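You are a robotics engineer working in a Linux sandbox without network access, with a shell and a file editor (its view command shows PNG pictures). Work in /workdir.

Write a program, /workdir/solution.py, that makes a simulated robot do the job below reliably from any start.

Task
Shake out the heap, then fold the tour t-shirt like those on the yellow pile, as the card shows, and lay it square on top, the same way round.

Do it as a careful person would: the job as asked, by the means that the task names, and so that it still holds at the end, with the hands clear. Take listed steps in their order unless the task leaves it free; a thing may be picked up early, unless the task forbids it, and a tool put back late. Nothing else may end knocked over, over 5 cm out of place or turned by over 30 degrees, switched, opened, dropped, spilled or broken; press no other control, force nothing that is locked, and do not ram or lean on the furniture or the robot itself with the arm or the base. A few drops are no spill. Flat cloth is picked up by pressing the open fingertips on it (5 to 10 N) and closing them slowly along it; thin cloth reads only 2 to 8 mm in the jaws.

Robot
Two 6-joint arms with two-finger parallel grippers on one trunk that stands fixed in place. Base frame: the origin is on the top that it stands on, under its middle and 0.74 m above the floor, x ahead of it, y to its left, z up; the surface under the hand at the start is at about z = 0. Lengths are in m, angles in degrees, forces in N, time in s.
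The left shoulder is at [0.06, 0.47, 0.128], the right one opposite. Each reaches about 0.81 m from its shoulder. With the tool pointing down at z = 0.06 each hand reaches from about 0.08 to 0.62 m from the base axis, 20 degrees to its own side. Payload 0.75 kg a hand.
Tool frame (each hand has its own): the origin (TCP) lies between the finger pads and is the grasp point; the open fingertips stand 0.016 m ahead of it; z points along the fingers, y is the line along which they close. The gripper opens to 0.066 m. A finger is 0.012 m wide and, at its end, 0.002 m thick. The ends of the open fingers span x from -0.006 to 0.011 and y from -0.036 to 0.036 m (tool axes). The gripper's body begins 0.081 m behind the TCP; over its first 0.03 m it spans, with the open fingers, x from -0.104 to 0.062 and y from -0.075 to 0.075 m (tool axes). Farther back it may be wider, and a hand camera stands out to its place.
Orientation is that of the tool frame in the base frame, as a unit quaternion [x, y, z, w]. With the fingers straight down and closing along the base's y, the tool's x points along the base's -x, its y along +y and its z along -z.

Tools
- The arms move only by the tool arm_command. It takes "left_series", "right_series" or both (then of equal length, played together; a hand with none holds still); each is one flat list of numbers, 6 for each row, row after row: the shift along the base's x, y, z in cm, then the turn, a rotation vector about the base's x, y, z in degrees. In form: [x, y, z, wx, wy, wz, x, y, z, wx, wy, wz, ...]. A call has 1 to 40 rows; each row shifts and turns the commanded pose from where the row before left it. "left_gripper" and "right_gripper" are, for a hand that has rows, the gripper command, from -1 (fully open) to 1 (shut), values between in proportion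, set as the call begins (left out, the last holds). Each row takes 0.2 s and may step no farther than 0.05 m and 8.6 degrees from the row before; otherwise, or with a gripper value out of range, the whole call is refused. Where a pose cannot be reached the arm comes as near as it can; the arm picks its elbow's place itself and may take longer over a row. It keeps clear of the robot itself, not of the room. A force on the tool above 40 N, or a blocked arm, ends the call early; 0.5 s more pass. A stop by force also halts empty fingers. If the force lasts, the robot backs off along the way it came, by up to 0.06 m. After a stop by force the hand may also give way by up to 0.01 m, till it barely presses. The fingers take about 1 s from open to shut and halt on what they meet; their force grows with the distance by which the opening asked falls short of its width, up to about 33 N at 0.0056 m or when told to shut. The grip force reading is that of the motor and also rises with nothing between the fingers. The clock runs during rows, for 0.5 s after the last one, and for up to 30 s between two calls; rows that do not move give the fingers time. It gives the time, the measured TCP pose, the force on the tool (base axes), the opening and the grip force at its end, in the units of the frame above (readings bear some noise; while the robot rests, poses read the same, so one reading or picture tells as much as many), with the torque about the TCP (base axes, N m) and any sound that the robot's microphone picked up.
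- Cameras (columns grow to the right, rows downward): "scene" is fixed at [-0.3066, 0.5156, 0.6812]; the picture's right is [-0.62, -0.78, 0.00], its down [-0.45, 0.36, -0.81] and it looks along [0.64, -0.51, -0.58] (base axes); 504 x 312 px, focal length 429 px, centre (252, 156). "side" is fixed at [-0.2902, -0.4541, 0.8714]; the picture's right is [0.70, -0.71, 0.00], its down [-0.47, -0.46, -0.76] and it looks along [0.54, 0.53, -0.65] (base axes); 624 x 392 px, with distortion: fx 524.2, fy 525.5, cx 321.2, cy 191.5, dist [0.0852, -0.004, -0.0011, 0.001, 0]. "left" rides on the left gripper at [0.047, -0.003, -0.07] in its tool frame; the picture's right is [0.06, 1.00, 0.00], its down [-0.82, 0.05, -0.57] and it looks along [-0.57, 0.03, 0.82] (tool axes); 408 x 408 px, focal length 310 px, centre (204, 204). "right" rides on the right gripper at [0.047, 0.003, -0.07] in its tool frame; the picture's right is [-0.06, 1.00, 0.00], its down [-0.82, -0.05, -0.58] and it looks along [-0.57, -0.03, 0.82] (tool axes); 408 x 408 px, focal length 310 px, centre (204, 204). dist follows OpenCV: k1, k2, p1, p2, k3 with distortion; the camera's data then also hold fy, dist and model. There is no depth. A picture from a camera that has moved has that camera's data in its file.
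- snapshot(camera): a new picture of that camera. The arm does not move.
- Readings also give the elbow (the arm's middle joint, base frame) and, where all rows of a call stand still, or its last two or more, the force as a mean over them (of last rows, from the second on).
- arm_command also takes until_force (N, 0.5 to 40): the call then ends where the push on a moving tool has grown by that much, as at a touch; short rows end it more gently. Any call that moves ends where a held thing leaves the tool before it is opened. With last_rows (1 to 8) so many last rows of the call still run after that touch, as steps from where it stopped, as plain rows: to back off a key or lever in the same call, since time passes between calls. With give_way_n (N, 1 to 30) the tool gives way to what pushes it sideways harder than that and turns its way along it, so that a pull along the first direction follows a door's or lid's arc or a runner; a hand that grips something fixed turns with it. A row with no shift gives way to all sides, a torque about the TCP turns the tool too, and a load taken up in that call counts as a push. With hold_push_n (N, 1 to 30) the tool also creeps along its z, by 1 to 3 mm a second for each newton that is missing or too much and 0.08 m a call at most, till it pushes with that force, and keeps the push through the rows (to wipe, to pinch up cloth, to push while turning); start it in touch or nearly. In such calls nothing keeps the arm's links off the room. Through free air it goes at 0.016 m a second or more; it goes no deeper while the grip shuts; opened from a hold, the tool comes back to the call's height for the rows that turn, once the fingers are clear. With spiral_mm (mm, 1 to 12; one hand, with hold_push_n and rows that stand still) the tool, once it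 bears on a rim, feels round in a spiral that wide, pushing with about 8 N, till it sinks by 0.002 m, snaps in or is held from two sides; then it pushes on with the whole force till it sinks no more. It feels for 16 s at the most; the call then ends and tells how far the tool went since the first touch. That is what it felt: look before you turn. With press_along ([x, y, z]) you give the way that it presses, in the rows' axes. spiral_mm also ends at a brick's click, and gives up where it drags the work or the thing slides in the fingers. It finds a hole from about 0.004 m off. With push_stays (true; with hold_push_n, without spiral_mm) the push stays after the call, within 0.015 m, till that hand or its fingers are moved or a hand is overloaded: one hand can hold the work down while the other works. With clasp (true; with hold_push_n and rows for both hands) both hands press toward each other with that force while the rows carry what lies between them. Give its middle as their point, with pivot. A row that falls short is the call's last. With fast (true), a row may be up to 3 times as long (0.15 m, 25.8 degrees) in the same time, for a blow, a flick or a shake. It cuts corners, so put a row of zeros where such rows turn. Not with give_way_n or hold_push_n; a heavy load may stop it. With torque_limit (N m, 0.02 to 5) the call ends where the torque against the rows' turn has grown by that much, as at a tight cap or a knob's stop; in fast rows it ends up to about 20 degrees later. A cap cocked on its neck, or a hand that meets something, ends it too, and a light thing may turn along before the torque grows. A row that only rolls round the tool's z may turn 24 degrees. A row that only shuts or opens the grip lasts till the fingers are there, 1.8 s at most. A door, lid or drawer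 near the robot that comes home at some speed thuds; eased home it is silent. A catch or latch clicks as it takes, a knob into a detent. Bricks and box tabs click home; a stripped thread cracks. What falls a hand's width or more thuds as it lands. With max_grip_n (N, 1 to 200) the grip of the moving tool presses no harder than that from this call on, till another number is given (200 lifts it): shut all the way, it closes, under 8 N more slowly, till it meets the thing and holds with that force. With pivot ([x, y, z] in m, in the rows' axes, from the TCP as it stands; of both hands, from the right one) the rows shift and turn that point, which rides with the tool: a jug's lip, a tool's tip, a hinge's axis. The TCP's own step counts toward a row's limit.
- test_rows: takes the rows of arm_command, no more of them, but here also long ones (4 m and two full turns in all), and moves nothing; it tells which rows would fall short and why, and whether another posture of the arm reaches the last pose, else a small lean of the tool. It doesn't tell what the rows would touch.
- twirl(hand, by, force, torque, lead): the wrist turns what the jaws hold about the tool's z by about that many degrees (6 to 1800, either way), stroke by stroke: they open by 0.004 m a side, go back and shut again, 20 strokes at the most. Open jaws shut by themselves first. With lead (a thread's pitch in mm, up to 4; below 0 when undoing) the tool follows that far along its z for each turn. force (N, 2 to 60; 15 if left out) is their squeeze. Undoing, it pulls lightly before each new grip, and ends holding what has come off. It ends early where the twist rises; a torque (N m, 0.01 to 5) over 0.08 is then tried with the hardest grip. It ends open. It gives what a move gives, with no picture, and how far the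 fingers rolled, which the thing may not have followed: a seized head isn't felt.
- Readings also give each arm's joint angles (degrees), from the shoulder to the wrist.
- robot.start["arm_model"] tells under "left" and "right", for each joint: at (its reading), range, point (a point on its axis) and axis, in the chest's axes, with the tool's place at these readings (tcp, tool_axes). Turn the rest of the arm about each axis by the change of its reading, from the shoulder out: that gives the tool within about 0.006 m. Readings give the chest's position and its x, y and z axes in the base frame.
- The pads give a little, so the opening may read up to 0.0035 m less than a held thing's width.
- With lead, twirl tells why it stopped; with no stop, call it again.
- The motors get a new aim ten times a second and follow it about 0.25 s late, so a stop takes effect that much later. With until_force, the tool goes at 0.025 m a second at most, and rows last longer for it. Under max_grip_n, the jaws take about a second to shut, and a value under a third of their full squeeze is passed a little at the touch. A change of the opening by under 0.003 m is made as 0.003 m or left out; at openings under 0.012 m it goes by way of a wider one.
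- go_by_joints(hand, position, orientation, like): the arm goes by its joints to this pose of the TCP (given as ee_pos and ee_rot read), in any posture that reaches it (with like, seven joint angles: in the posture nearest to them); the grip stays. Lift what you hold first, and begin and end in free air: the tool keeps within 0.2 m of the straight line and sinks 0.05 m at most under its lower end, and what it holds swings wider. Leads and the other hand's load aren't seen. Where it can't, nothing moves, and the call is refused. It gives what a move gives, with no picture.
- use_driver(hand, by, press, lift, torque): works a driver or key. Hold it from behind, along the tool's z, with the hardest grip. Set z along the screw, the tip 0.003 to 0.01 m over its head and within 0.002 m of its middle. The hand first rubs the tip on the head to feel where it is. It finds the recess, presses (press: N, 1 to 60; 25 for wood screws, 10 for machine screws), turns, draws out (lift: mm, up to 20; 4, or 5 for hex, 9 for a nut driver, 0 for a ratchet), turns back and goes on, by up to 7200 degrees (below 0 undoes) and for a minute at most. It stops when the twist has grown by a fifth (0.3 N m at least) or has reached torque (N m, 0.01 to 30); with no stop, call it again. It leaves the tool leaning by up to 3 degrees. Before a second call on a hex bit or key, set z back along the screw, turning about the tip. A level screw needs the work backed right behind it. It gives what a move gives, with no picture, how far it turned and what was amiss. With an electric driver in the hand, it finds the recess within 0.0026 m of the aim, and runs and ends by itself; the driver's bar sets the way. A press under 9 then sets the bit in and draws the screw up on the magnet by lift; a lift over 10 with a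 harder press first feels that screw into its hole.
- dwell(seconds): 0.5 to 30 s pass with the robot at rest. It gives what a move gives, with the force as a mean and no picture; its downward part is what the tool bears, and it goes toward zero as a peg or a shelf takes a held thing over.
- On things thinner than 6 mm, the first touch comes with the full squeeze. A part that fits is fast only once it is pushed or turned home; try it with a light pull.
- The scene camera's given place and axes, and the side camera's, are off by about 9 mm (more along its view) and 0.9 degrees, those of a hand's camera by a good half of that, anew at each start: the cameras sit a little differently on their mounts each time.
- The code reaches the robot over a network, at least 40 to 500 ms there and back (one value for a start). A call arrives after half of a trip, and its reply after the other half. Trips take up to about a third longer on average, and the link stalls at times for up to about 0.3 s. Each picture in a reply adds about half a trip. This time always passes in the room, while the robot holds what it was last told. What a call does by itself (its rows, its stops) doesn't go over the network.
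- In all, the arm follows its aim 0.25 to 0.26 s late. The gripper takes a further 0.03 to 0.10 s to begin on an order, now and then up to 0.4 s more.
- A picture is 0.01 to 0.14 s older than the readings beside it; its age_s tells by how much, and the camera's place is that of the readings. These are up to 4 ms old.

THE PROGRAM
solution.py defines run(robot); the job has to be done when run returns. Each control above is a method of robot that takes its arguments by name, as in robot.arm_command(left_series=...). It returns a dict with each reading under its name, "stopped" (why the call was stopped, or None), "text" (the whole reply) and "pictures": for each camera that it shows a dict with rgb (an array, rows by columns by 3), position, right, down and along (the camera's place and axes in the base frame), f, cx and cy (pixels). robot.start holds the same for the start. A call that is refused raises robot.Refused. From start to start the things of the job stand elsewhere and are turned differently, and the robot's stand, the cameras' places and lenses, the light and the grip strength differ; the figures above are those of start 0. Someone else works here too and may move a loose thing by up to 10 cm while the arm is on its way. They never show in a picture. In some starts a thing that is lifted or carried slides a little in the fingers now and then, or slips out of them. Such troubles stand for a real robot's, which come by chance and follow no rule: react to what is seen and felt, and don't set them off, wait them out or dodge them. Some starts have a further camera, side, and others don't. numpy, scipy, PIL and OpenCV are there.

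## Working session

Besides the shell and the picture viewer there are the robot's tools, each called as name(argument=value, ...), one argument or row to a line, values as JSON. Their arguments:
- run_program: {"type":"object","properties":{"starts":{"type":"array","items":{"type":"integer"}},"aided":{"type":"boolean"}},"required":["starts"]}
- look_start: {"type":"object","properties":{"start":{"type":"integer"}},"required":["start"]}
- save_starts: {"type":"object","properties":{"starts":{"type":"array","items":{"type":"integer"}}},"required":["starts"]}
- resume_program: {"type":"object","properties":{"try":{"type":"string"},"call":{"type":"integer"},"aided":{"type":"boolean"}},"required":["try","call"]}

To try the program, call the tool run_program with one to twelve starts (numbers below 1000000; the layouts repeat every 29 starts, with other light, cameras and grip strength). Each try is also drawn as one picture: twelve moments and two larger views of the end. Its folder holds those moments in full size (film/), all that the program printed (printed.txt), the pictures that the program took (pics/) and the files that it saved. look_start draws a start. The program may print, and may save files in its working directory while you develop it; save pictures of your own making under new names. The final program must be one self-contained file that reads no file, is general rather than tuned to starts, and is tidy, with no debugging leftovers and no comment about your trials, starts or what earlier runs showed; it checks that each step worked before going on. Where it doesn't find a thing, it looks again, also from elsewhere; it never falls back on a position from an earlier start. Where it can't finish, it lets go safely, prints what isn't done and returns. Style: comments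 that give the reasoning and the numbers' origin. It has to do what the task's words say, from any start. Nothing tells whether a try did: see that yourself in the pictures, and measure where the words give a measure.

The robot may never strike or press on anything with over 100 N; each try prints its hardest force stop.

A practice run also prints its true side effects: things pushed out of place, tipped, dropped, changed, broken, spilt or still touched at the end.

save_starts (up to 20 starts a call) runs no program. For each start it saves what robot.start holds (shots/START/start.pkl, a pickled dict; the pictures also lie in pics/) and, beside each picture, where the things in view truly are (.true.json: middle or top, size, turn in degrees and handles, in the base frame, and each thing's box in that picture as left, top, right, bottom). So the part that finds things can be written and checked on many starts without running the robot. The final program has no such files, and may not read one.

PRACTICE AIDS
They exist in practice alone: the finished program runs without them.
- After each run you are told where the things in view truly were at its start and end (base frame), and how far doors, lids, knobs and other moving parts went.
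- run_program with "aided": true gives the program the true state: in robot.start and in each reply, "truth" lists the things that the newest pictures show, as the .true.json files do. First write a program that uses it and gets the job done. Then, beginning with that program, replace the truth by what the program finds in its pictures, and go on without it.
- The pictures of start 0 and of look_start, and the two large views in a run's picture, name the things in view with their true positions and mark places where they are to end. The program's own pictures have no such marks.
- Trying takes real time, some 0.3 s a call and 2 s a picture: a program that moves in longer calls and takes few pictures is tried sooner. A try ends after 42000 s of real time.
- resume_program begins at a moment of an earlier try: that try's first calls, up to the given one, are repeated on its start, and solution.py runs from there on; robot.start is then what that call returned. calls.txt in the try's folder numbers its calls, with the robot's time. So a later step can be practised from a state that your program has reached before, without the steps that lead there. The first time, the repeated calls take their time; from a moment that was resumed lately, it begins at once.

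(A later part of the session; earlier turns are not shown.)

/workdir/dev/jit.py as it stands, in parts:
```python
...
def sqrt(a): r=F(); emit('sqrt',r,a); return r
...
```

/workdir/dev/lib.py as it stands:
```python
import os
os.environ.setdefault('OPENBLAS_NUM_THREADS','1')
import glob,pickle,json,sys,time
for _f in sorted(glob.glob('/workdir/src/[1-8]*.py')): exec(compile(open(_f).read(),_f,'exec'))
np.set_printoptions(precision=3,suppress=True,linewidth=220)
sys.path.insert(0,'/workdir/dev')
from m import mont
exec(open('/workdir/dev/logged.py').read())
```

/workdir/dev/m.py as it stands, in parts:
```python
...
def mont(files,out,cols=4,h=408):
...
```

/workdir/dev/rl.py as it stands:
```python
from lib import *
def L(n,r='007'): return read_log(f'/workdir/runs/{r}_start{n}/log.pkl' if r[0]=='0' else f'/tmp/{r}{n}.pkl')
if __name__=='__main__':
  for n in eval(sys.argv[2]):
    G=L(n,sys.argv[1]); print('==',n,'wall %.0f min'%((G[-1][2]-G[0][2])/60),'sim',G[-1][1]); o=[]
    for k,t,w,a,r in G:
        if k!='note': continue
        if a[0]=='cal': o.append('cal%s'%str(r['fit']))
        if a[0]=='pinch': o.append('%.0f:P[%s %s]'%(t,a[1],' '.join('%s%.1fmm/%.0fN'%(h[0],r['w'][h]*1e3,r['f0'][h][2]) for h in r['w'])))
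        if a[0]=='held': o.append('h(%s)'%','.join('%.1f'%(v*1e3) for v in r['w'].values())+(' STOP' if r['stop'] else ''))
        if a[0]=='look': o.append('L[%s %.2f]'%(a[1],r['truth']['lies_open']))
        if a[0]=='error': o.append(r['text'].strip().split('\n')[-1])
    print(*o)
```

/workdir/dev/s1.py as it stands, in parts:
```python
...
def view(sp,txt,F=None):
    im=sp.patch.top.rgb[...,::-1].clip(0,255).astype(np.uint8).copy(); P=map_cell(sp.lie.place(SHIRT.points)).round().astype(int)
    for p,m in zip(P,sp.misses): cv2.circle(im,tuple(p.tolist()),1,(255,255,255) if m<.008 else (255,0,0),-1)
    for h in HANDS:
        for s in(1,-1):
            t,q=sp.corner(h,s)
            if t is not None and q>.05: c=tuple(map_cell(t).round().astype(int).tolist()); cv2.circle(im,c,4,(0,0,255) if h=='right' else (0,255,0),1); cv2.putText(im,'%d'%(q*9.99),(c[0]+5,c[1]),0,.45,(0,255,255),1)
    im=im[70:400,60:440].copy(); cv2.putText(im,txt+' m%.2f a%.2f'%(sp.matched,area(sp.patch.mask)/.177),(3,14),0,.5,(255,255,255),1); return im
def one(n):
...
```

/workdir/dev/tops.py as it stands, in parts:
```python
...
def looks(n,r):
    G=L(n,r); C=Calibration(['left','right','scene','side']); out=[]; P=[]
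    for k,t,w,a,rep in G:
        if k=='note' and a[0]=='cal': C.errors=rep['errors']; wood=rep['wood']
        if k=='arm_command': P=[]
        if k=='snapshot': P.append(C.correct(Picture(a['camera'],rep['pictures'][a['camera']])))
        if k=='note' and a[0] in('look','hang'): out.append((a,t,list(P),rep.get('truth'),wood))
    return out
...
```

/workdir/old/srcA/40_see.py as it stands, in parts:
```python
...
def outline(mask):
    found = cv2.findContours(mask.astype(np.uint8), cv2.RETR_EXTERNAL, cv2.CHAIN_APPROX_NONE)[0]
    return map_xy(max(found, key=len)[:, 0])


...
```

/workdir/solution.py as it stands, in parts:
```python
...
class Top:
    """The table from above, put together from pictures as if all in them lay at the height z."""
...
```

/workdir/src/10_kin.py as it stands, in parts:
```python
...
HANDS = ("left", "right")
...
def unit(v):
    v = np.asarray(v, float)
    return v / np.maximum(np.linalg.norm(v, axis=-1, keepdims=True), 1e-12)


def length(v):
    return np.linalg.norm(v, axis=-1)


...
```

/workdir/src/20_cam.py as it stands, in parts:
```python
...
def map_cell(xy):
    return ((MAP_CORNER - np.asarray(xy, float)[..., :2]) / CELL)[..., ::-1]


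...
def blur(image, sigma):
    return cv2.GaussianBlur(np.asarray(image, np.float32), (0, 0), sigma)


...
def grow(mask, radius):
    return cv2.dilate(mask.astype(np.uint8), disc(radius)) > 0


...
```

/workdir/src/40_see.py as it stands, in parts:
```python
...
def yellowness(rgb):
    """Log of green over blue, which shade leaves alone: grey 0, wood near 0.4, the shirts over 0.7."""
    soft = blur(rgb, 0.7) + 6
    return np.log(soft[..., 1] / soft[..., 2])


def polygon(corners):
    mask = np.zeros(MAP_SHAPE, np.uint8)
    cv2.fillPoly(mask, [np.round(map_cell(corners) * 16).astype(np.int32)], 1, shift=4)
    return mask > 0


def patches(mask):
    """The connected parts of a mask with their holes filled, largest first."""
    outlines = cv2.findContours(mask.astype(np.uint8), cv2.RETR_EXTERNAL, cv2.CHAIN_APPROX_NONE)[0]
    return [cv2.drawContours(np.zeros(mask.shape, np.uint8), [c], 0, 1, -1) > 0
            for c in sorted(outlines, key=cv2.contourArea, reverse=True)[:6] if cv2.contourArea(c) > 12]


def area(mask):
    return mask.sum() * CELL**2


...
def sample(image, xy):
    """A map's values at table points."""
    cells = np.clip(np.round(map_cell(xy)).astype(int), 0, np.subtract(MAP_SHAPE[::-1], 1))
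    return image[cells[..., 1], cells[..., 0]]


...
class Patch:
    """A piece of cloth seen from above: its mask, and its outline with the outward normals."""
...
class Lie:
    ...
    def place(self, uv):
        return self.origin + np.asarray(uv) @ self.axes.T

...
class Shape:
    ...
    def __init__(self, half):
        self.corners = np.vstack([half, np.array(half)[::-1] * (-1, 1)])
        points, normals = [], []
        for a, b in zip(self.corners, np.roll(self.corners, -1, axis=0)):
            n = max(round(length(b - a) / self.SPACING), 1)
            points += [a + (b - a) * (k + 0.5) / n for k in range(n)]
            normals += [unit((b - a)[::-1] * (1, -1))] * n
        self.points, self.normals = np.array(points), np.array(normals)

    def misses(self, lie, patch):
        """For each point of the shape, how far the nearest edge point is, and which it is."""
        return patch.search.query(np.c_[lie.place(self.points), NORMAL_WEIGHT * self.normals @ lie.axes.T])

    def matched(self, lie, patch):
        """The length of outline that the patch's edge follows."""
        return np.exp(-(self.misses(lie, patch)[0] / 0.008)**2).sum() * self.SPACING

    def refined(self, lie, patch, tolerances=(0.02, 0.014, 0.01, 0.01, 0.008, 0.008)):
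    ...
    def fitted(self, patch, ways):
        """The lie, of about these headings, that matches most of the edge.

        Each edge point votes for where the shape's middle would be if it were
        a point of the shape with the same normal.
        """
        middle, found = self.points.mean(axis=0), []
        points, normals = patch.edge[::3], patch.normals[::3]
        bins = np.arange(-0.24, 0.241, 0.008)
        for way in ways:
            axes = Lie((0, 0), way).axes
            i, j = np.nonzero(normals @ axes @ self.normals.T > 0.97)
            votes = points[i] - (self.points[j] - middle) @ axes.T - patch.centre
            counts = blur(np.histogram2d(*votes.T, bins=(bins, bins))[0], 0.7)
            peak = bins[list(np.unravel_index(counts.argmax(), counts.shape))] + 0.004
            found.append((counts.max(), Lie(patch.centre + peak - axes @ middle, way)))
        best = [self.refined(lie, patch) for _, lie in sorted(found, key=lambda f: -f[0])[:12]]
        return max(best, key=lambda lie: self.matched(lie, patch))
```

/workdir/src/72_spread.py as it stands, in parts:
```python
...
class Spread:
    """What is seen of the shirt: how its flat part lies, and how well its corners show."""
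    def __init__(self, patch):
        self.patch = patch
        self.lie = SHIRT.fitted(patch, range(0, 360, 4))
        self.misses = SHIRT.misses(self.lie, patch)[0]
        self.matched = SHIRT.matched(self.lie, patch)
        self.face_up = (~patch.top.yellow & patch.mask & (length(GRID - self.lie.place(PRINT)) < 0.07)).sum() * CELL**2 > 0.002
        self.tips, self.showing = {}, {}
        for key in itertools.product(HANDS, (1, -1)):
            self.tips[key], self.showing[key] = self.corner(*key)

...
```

View /workdir/start0/pics/000_side.png

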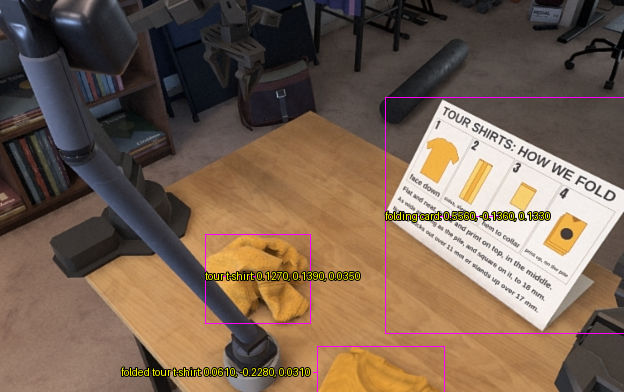

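```bash
cd /workdir; cat dev/o2.py dev/k1.py dev/hang.py dev/zoom.py dev/pick.py; python3 - <<'E'
import json
print(open('/workdir/shots/0/pics/000_side.true.json').read()[:1800])
E
```

```text
from ex import *
import lib
S={}; C=None; LAY=[0,1,2,3,8,11,21,28,4,5,6,18]; N=36
def hang(k):
    global C
    if k not in S:
        rng=np.random.default_rng(k); C=C or Cloth(); C.NC.np[1]=0; F=Fake(LAY[k%12],flat=((.27,-.05),90,1),cloth=C); F.check=lambda:0; F.aided=False; J=fastjob(F); L=J.table.layout; C.flat(L.origin,L.way,1); C.run(20); params(F,rng); H=J.hands; frm=(-1)**(k//2)
        K={'right':'H','left':'S'}; g={h:key(L,K[h],frm,.018) for h in HANDS}; e={h:key(L,K[h],1,.018)[0] for h in HANDS}
        H.pinch({h:Spot(g[h][0]+rng.normal(size=2)*.004,g[h][1]+90+rng.normal()*12,.045,45) for h in HANDS}); l=e['left']-e['right']; J.span=length(l); J.last=(*(e['right']+l/2),heading(l))
        Spreader(J).hang(J.span,.439); S[k]=freeze(F,J)
    return thaw(S[k])
def setp(x):
    x1,y1,th1,z1,k2,z2,T2,k3,z3,T3,T4,tilt,extra,zend,lean,back=x
    W=np.array([[0,z1],[k2,z2],[k3,z3],[1,np.clip(zend,.012,.1)]]); W[:,1]=np.clip(W[:,1],.012,.56)/.439; T=np.r_[0,np.cumsum(np.maximum([T2,T3,T4],.2))]
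    lib.LAYING=np.array([[np.interp(t,T,c) for c in W.T] for t in np.arange(0,T[-1]+.19,.2)]+[[1,.028]]); lib.LAY_FIRST=(x1,y1,th1); lib.LAY_TILT=tilt; lib.LAY_LEAN=np.clip(lean,0,40); lib.LAY_BACK=max(int(round(back)),2)
    r=np.array([x1,y1])-.185*toward(th1); return np.clip(extra,-.03,.006),max(.11-length(r),0)*3+max(.06-r[0],0)*3
def cost(F,J):
    c=F.c; fr,mx,up,L=flatness(c); x=c.x.astype(float); u=c.uv*[up,1]; d=length(L.place(u)-x[:,:2]); held=np.minimum(length(u-HEM),length(u-SLEEVE))<.05
    w=np.where(held,0,np.where(abs(u[:,0])>.19,.4,np.where(u[:,1]>.4,2,1))); n=normals(x,c.T)[:,2]*up; under=((n<0)&(x[c.T,2].mean(1)<.006)&~held[c.T[:,0]]).mean()
    return np.sqrt(np.average(np.minimum(d,.06),weights=w)/.06)+.25*np.minimum(length(J.table.layout.place(u)-x[:,:2]),.1).mean()/.1+np.sqrt(under)
def fn(a):
    F,J=hang(a[1]%N); ex,pen=setp(a[0]); Spreader(J).lay(J.span+ex,.439,lib.LAY_FIRST,J.last); fn.FJ=F,J; return cost(F,J)+pen
X0=[.05,.13,102,.505,-.03,.33,.42,.54,.12,.84,.56,.05,-.004,.048,10,4]
SIG=[.02,.025,6,.03,.08,.04,.12,.1,.04,.15,.15,.03,.006,.015,10,.6]
if __name__=='__main__':
  if sys.argv[1]=='es': es(fn,eval(sys.argv[2]),SIG,int(sys.argv[3]),18,4,'')
  else:
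    XS=eval(sys.argv[1])
    def one(k):
        o=[]
        for x in XS:
            c=fn((x,k)); F,J=fn.FJ; J.hands.let_go(); o+=[shot(F,'%d %.2f'%(k,c))]
        return o
    with mp.Pool(2) as p: r=p.map(one,range(12))
    mont([r[k][i] for i in range(len(XS)) for k in range(12)],'/workdir/view/a.jpg',12,150)
"""kinematics of the lay on the pile for all layouts, no cloth"""
from ex import *
C=Cloth()
for n in range(29):
    if n==22: continue
    F=Fake(n,flat=((.27,-.05),90,1),cloth=C); J=fastjob(F); p=J.table.pile; L=J.table.layout; D=Folder(J); A=J.arms; H=J.hands
    top=.472-(L.place((0,.472))[1]-COLLAR_Y)/L.axes[1,1]; lie=Lie(L.place((0,top)),L.way)
    spots,held=D.end_spots(lie,-.008,1,'edge',.05,1); P=pinch_poses(A.room,bound_for(spots,{h:p.lie.place((-held[h][0],.06)) for h in HANDS}))
    s='%2d pile %s %3.0f '%(n,p.lie.origin,p.lie.way)
    if P is None: print(s,'no pinch',L.origin,L.way); continue
    H.pinched=P; H.held={h:P[h][:2] for h in HANDS}; o=[]
    for v,z in((-.135,.2),(.06,.06)):
        g=H.pair(p.lie.place((0,v)),p.lie.way+90,.157,z,lean=-45*p.lie.axes[:,1]); c=A.room.cleared(g,HANDS)
        o+=['%s d%.0f %s'%(h[0],1e3*length(c[h][:3]-g[h][:3]),c[h][3:].round().astype(int)) for h in HANDS]+['gap %.0f'%(1e3*A.room.gap(c))]
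    print(s,*[P[h][3:].round().astype(int) for h in HANDS],'|',*o)
from tops import *
ims=[]
for n in eval(sys.argv[2]):
    for a,t,P,tr,w in looks(n,sys.argv[1]):
        if a[0]=='hang' and a[1] in sys.argv[3].split(','):
            for p in P:
                if p.name=='side':
                    im=p.rgb[...,::-1].copy()
                    for i,c in enumerate(tr['own_corners']+[tr['neck']]): cv2.circle(im,tuple(p.project(c).round().astype(int).tolist()),2,[(0,0,255),(255,0,255),(255,0,0),(255,255,0),(255,255,255)][i],-1)
                    im=im[:300,280:520].copy(); cv2.putText(im,'%d %s'%(n,a[1]),(3,290),0,.5,(255,255,255),1); ims.append(im)
mont(ims,'/workdir/view/a.jpg',7,400)
from tops import *
ims=[]
for n,i in eval(sys.argv[2]):
    a,t,P,tr,w=[l for l in looks(n,sys.argv[1]) if l[0][0]=='look'][i]; p=P[0]; c=np.array(tr['centre'])
    im=p.onto(p.rgb,np.array([c[0]+.22,c[1]+.33,.005]),(0,-.0008,0),(-.0008,0,0),(550,825))[...,::-1].copy()
    im=(im*(190/np.percentile(im[...,2],80))).clip(0,255).astype(np.uint8)
    for j,q in enumerate(tr['own_corners']+[tr['neck']]): cv2.circle(im,(int((c[1]+.33-q[1])/.0008),int((c[0]+.22-q[0])/.0008)),3,[(0,0,255),(255,0,255),(255,0,0),(255,255,0),(255,255,255)][j],1)
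    ims.append(im)
mont(ims,'/workdir/view/a.jpg',2,550)
from rl import *
ims=[]
for n,cam,t0,*crop in eval(sys.argv[2]):
    G=[e for e in L(n,sys.argv[1]) if e[0]=='snapshot' and e[3]['camera']==cam]; e=min(G,key=lambda e:abs(e[1]-t0)); im=e[4]['pictures'][cam]['rgb'][...,::-1].copy()
    if crop: x,y,s=crop; im=im[y:y+s,x:x+s].copy()
    im=cv2.resize(im,None,fx=500/len(im),fy=500/len(im),interpolation=cv2.INTER_CUBIC); cv2.putText(im,'%d %s %.0f'%(n,cam,e[1]),(3,16),0,.6,(255,255,255),1); ims.append(im)
mont(ims,'/workdir/view/a.jpg',4,500)
{"time_s": 0.0, "things": [{"name": "tour t-shirt", "centre": [0.127, 0.139, 0.035], "corners": [[0.241, 0.109, 0.003], [0.075, 0.224, 0.061], [0.03, 0.14, 0.034], [0.144, 0.016, 0.005]], "top_z": 0.104, "own_corners": [[0.102, 0.199, 0.001], [0.149, 0.148, 0.001], [0.115, 0.033, 0.002], [0.087, 0.115, 0.001]], "lies_open": 0.17, "neck": [0.106, 0.124, 0.078], "box": [205, 234, 310, 323]}, {"name": "orange patch plug", "centre": [0.278, -0.539, 0.007], "size": [0.014, 0.014, 0.068], "yaw": 11.0, "tilt": 90, "foot_top_z": [0.0, 0.014]}, {"name": "orange patch plug", "centre": [0.242, -0.539, 0.007], "size": [0.014, 0.014, 0.068], "yaw": 172.0, "tilt": 90, "foot_top_z": [0.0, 0.014]}, {"name": "red patch plug", "centre": [0.203, -0.539, 0.007], "size": [0.014, 0.014, 0.068], "yaw": 8.0, "tilt": 90, "foot_top_z": [0.0, 0.014]}, {"name": "orange patch lead", "centre": [0.26, -0.65, 0.003], "corners": [[0.276, -0.712, 0.002], [0.278, -0.571, 0.007], [0.242, -0.571, 0.007], [0.244, -0.712, 0.002]], "top_z": 0.007}, {"name": "folding card", "centre": [0.556, -0.136, 0.133], "size": [0.42, 0.193, 0.265], "yaw": -95.0, "tilt": 0, "foot_top_z": [0.0, 0.265], "box": [385, 97, 636, 333]}, {"name": "folded tour t-shirt", "centre": [0.061, -0.228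, 0.031], "size": [0.215, 0.244, 0.021], "yaw": -74.0, "tilt": 0, "foot_top_z": [0.021, 0.041], "box": [317, 346, 444, 394]}]}
```

View /workdir/view/card.jpg

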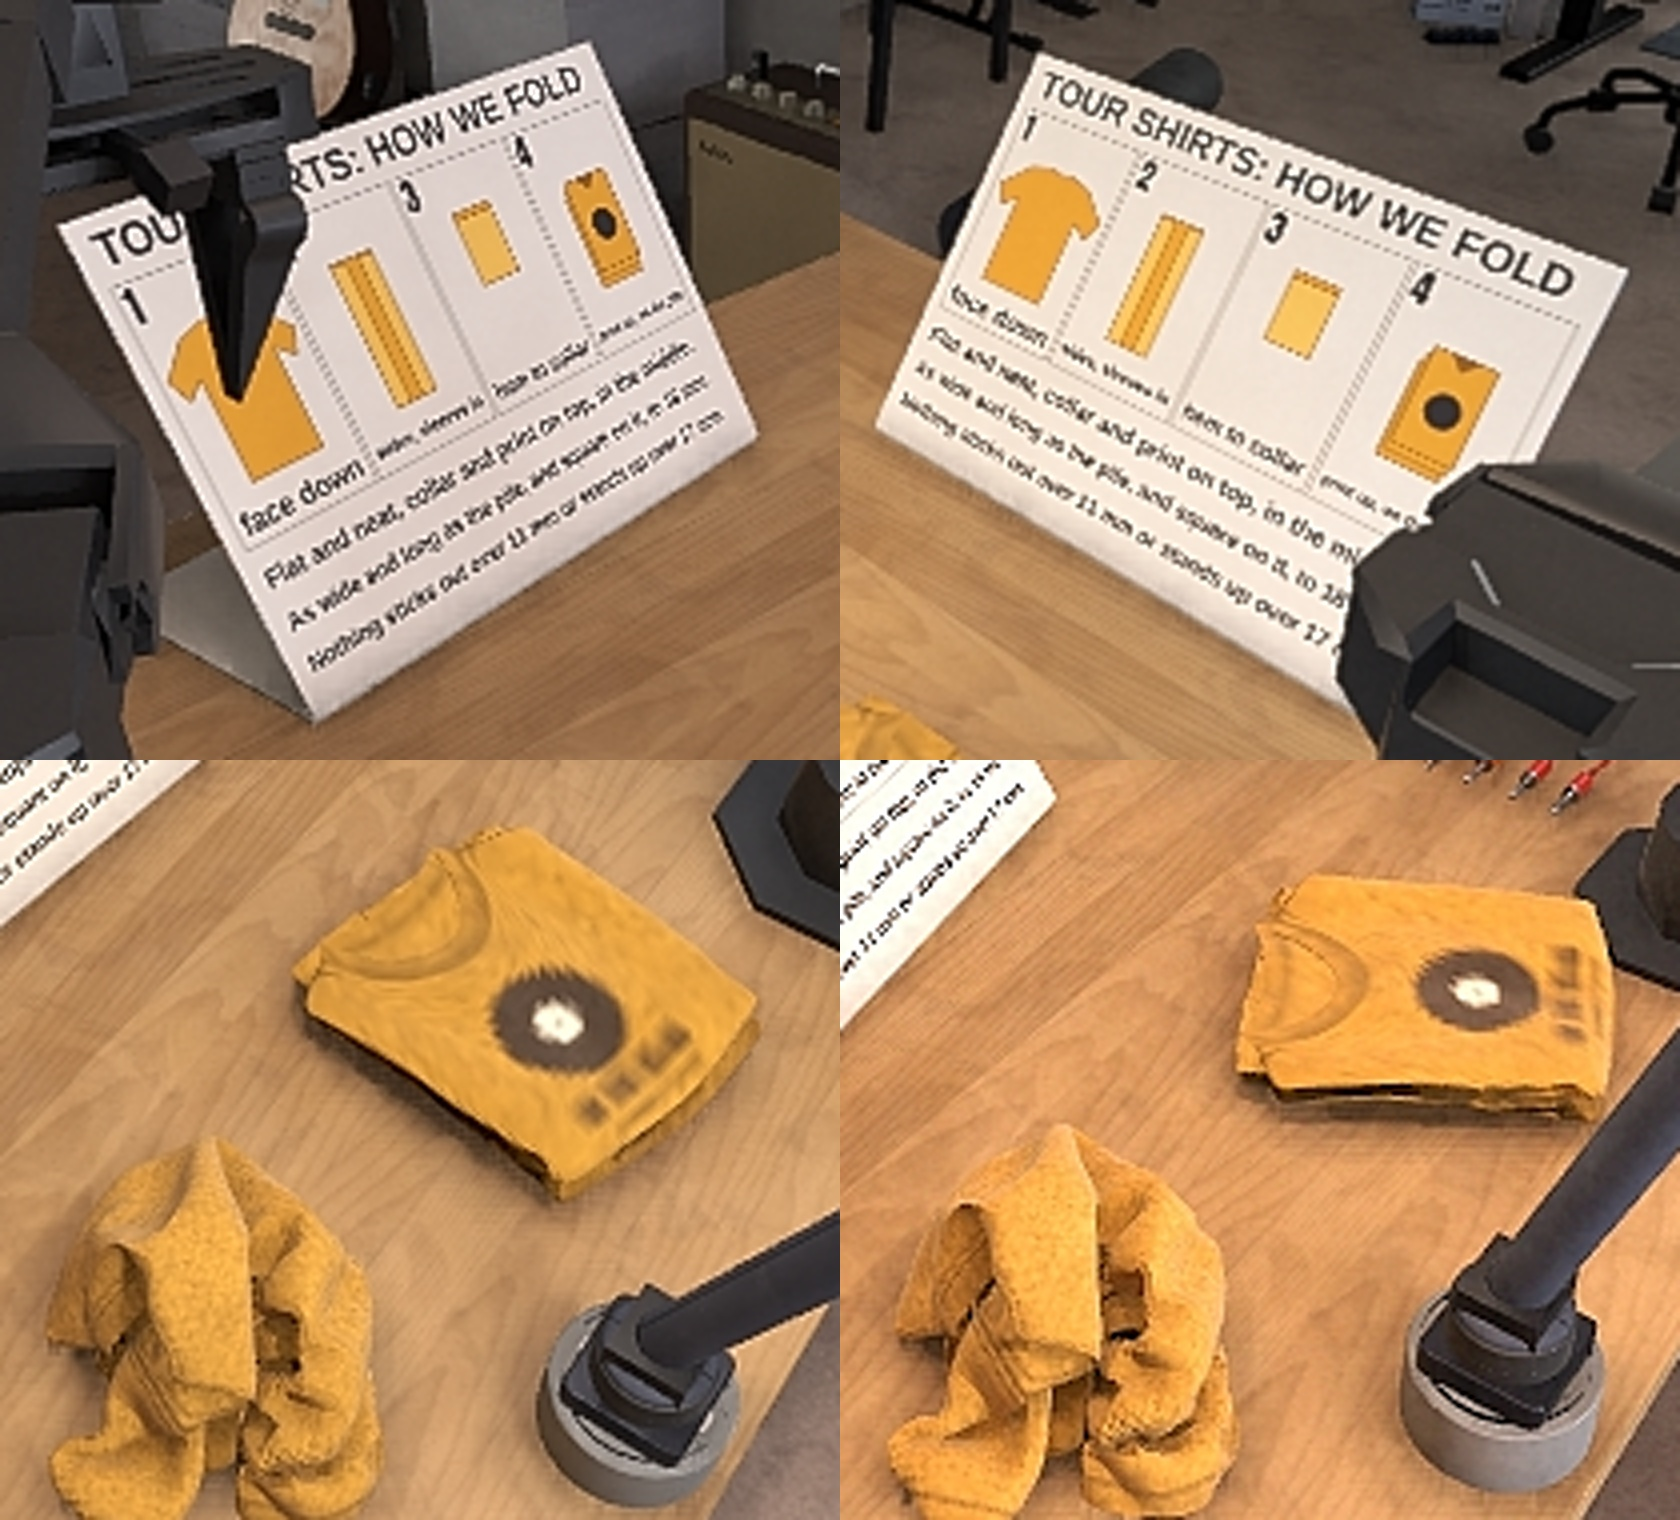

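```bash
cd /workdir/dev; cat > r1.py <<'E'
from tops import *
from s1 import view
ims=[]
for n in eval(sys.argv[2]):
    for a,t,P,tr,w in [l for l in looks(n,sys.argv[1]) if l[0][0]=='look'][eval(sys.argv[3])]:
        T=Top([(p,yellowness(p.rgb)-w[p.name]) for p in P if p.name in HANDS],.003)
        m=[m for m in patches(T.yellow) if sample(grow(m,20),np.array(tr['centre']))]
        if not m: continue
        sp=Spread(Patch(m[0],T)); im=view(sp,'%d %s %s'%(n,a[1],'UP' if sp.face_up else ''))
        for i,c in enumerate(tr['own_corners']+[tr['neck']]): cv2.circle(im,tuple((map_cell(c)-[60,70]).round().astype(int).tolist()),2,[(0,0,255),(255,0,255),(255,0,0),(255,255,0),(255,255,255)][i],-1)
        ims.append(im)
mont(ims,'/workdir/view/a.jpg',6,290)
E
python3 r1.py 007 "[0,28,21,11,8,18,3,1,2,4,5,6]" "slice(-2,None)"
```

```text
(no output)
```

View /workdir/view/a.jpg

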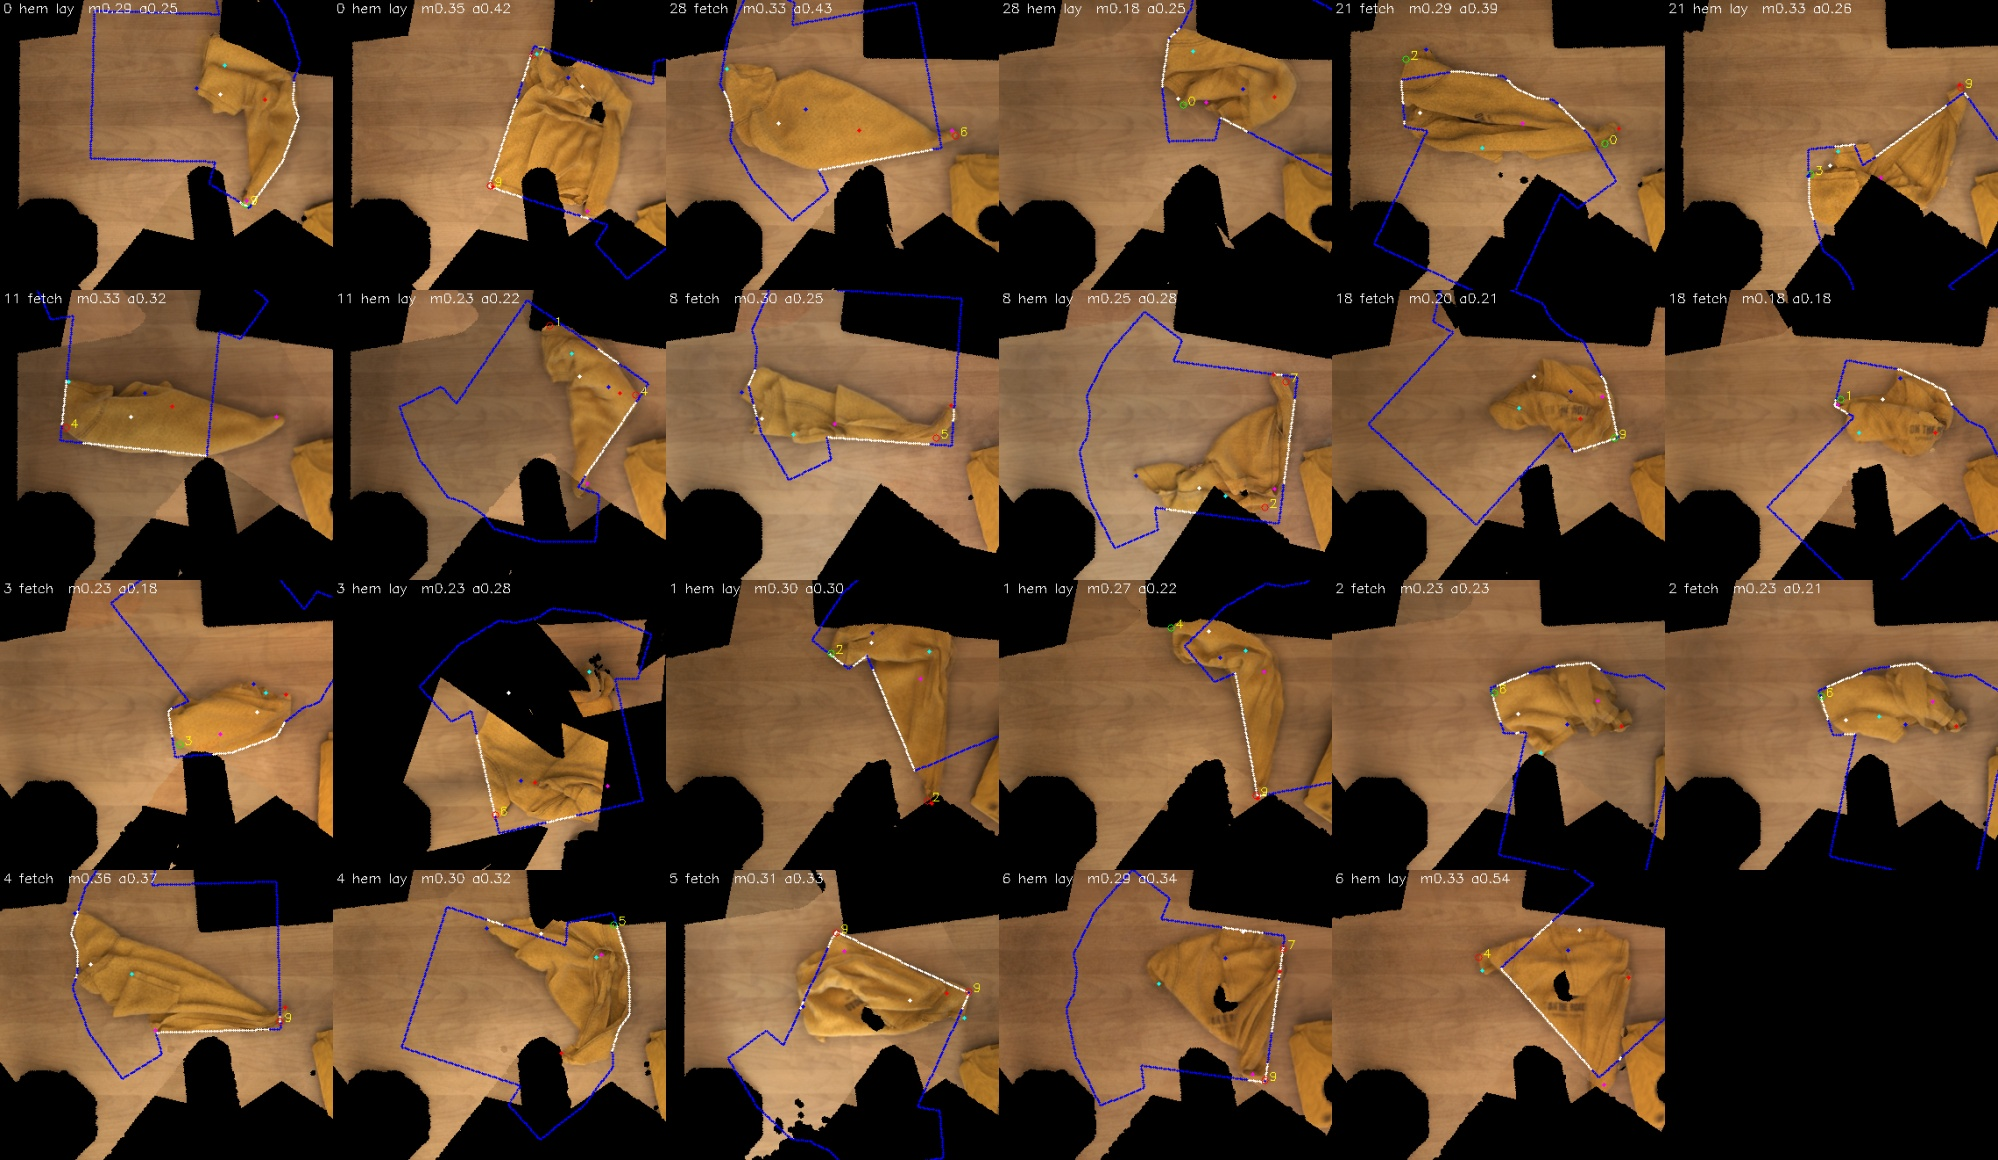

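```bash
cd /workdir/dev; python3 r1.py 007 "[0,28,21,11,8,18,3,1,2,4,5,6]" "slice(1,3)"
```

```text
(no output)
```

View /workdir/view/a.jpg

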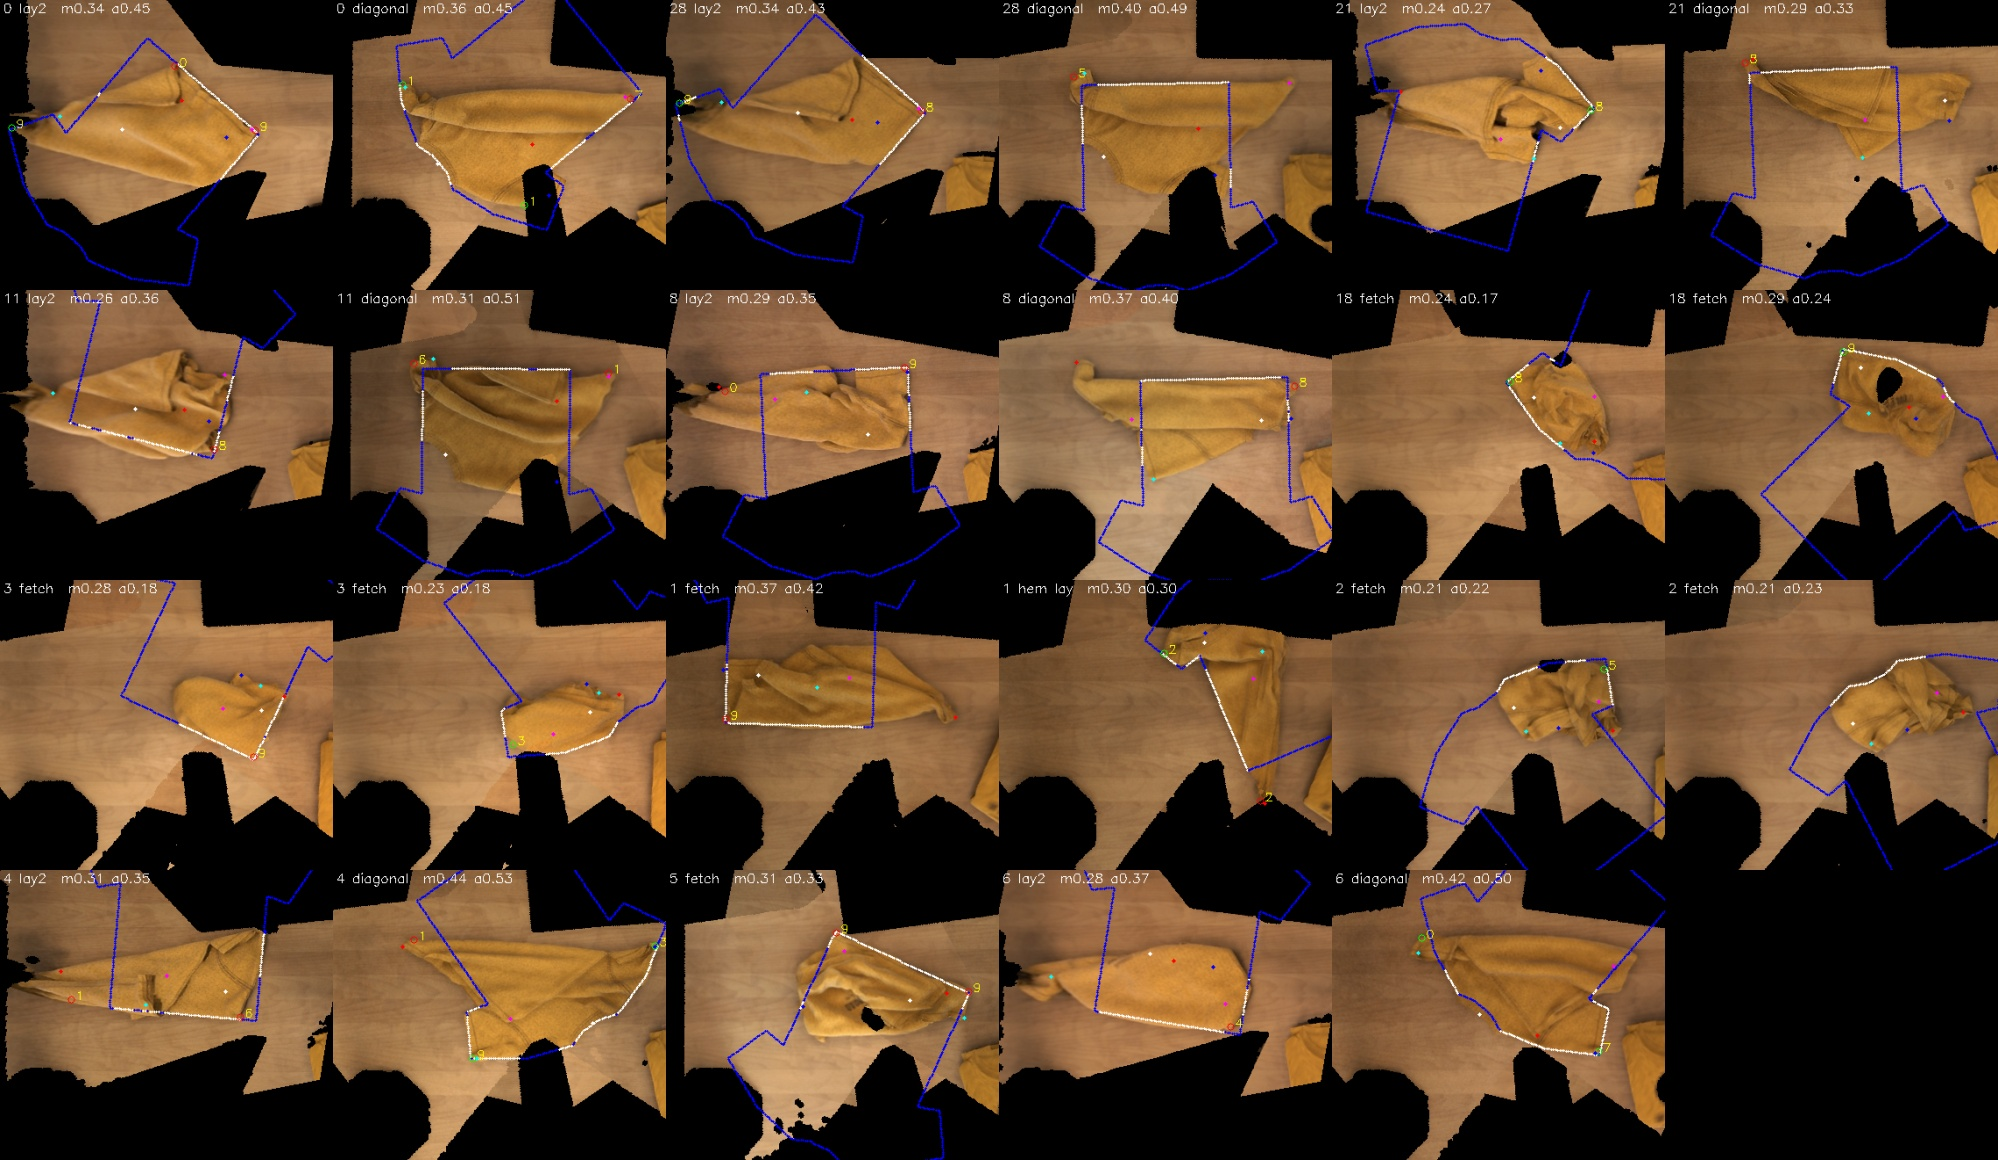

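```bash
cd /workdir; python3 - <<'E'
import re
p='src/40_see.py'; s=open(p).read()
s=s.replace('''        points, normals = [], []
        for a, b in zip(self.corners, np.roll(self.corners, -1, axis=0)):
            n = max(round(length(b - a) / self.SPACING), 1)
            points += [a + (b - a) * (k + 0.5) / n for k in range(n)]
            normals += [unit((b - a)[::-1] * (1, -1))] * n
        self.points, self.normals = np.array(points), np.array(normals)
''','''        points, normals, telling = [], [], []
        for a, b in zip(self.corners, np.roll(self.corners, -1, axis=0)):
            n = max(round(length(b - a) / self.SPACING), 1)
            points += [a + (b - a) * (k + 0.5) / n for k in range(n)]
            normals += [unit((b - a)[::-1] * (1, -1))] * n
            telling += [min(np.sqrt(20 / n), 1)] * n      # any fold could pass for a long straight side
        self.points, self.normals, self.telling = np.array(points), np.array(normals), np.array(telling)
''')
s=s.replace('''    def matched(self, lie, patch):
        """The length of outline that the patch's edge follows."""
        return np.exp(-(self.misses(lie, patch)[0] / 0.008)**2).sum() * self.SPACING
''','''    def matched(self, lie, patch, weights=1.0):
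        """The length of outline that the patch's edge follows."""
        return (weights * np.exp(-(self.misses(lie, patch)[0] / 0.008)**2)).sum() * self.SPACING

    def likeness(self, lie, patch):
        """What speaks for a lie, less what speaks against it: a part folded over stays inside the outline."""
        outside = patch.mask & ~grow(polygon(lie.place(self.corners)), 6)
        return self.matched(lie, patch, self.telling) - 8 * area(outside)
''')
s=s.replace('''            counts = blur(np.histogram2d(*votes.T, bins=(bins, bins))[0], 0.7)
''','''            counts = blur(np.histogram2d(*votes.T, bins=(bins, bins), weights=self.telling[j])[0], 0.7)
''')
s=s.replace('''[:12]]
        return max(best, key=lambda lie: self.matched(lie, patch))''','''[:30]]
        return max(best, key=lambda lie: self.likeness(lie, patch))''')
open(p,'w').write(s)
p='src/72_spread.py'; s=open(p).read()
s=s.replace('''        self.matched = SHIRT.matched(self.lie, patch)
''','''        self.matched, self.likeness = SHIRT.matched(self.lie, patch), SHIRT.likeness(self.lie, patch)
''')
open(p,'w').write(s)
p='dev/s1.py'; s=open(p).read()
s=s.replace("' m%.2f a%.2f'%(sp.matched,","' m%.2f l%.2f a%.2f'%(sp.matched,sp.likeness,")
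open(p,'w').write(s)
E
cd dev; time python3 r1.py 007 "[0,28,21,11,8,18,3,1,2,4,5,6]" "slice(1,3)"
```

```text
real	0m8.222s
user	0m5.723s
sys	0m0.449s
```

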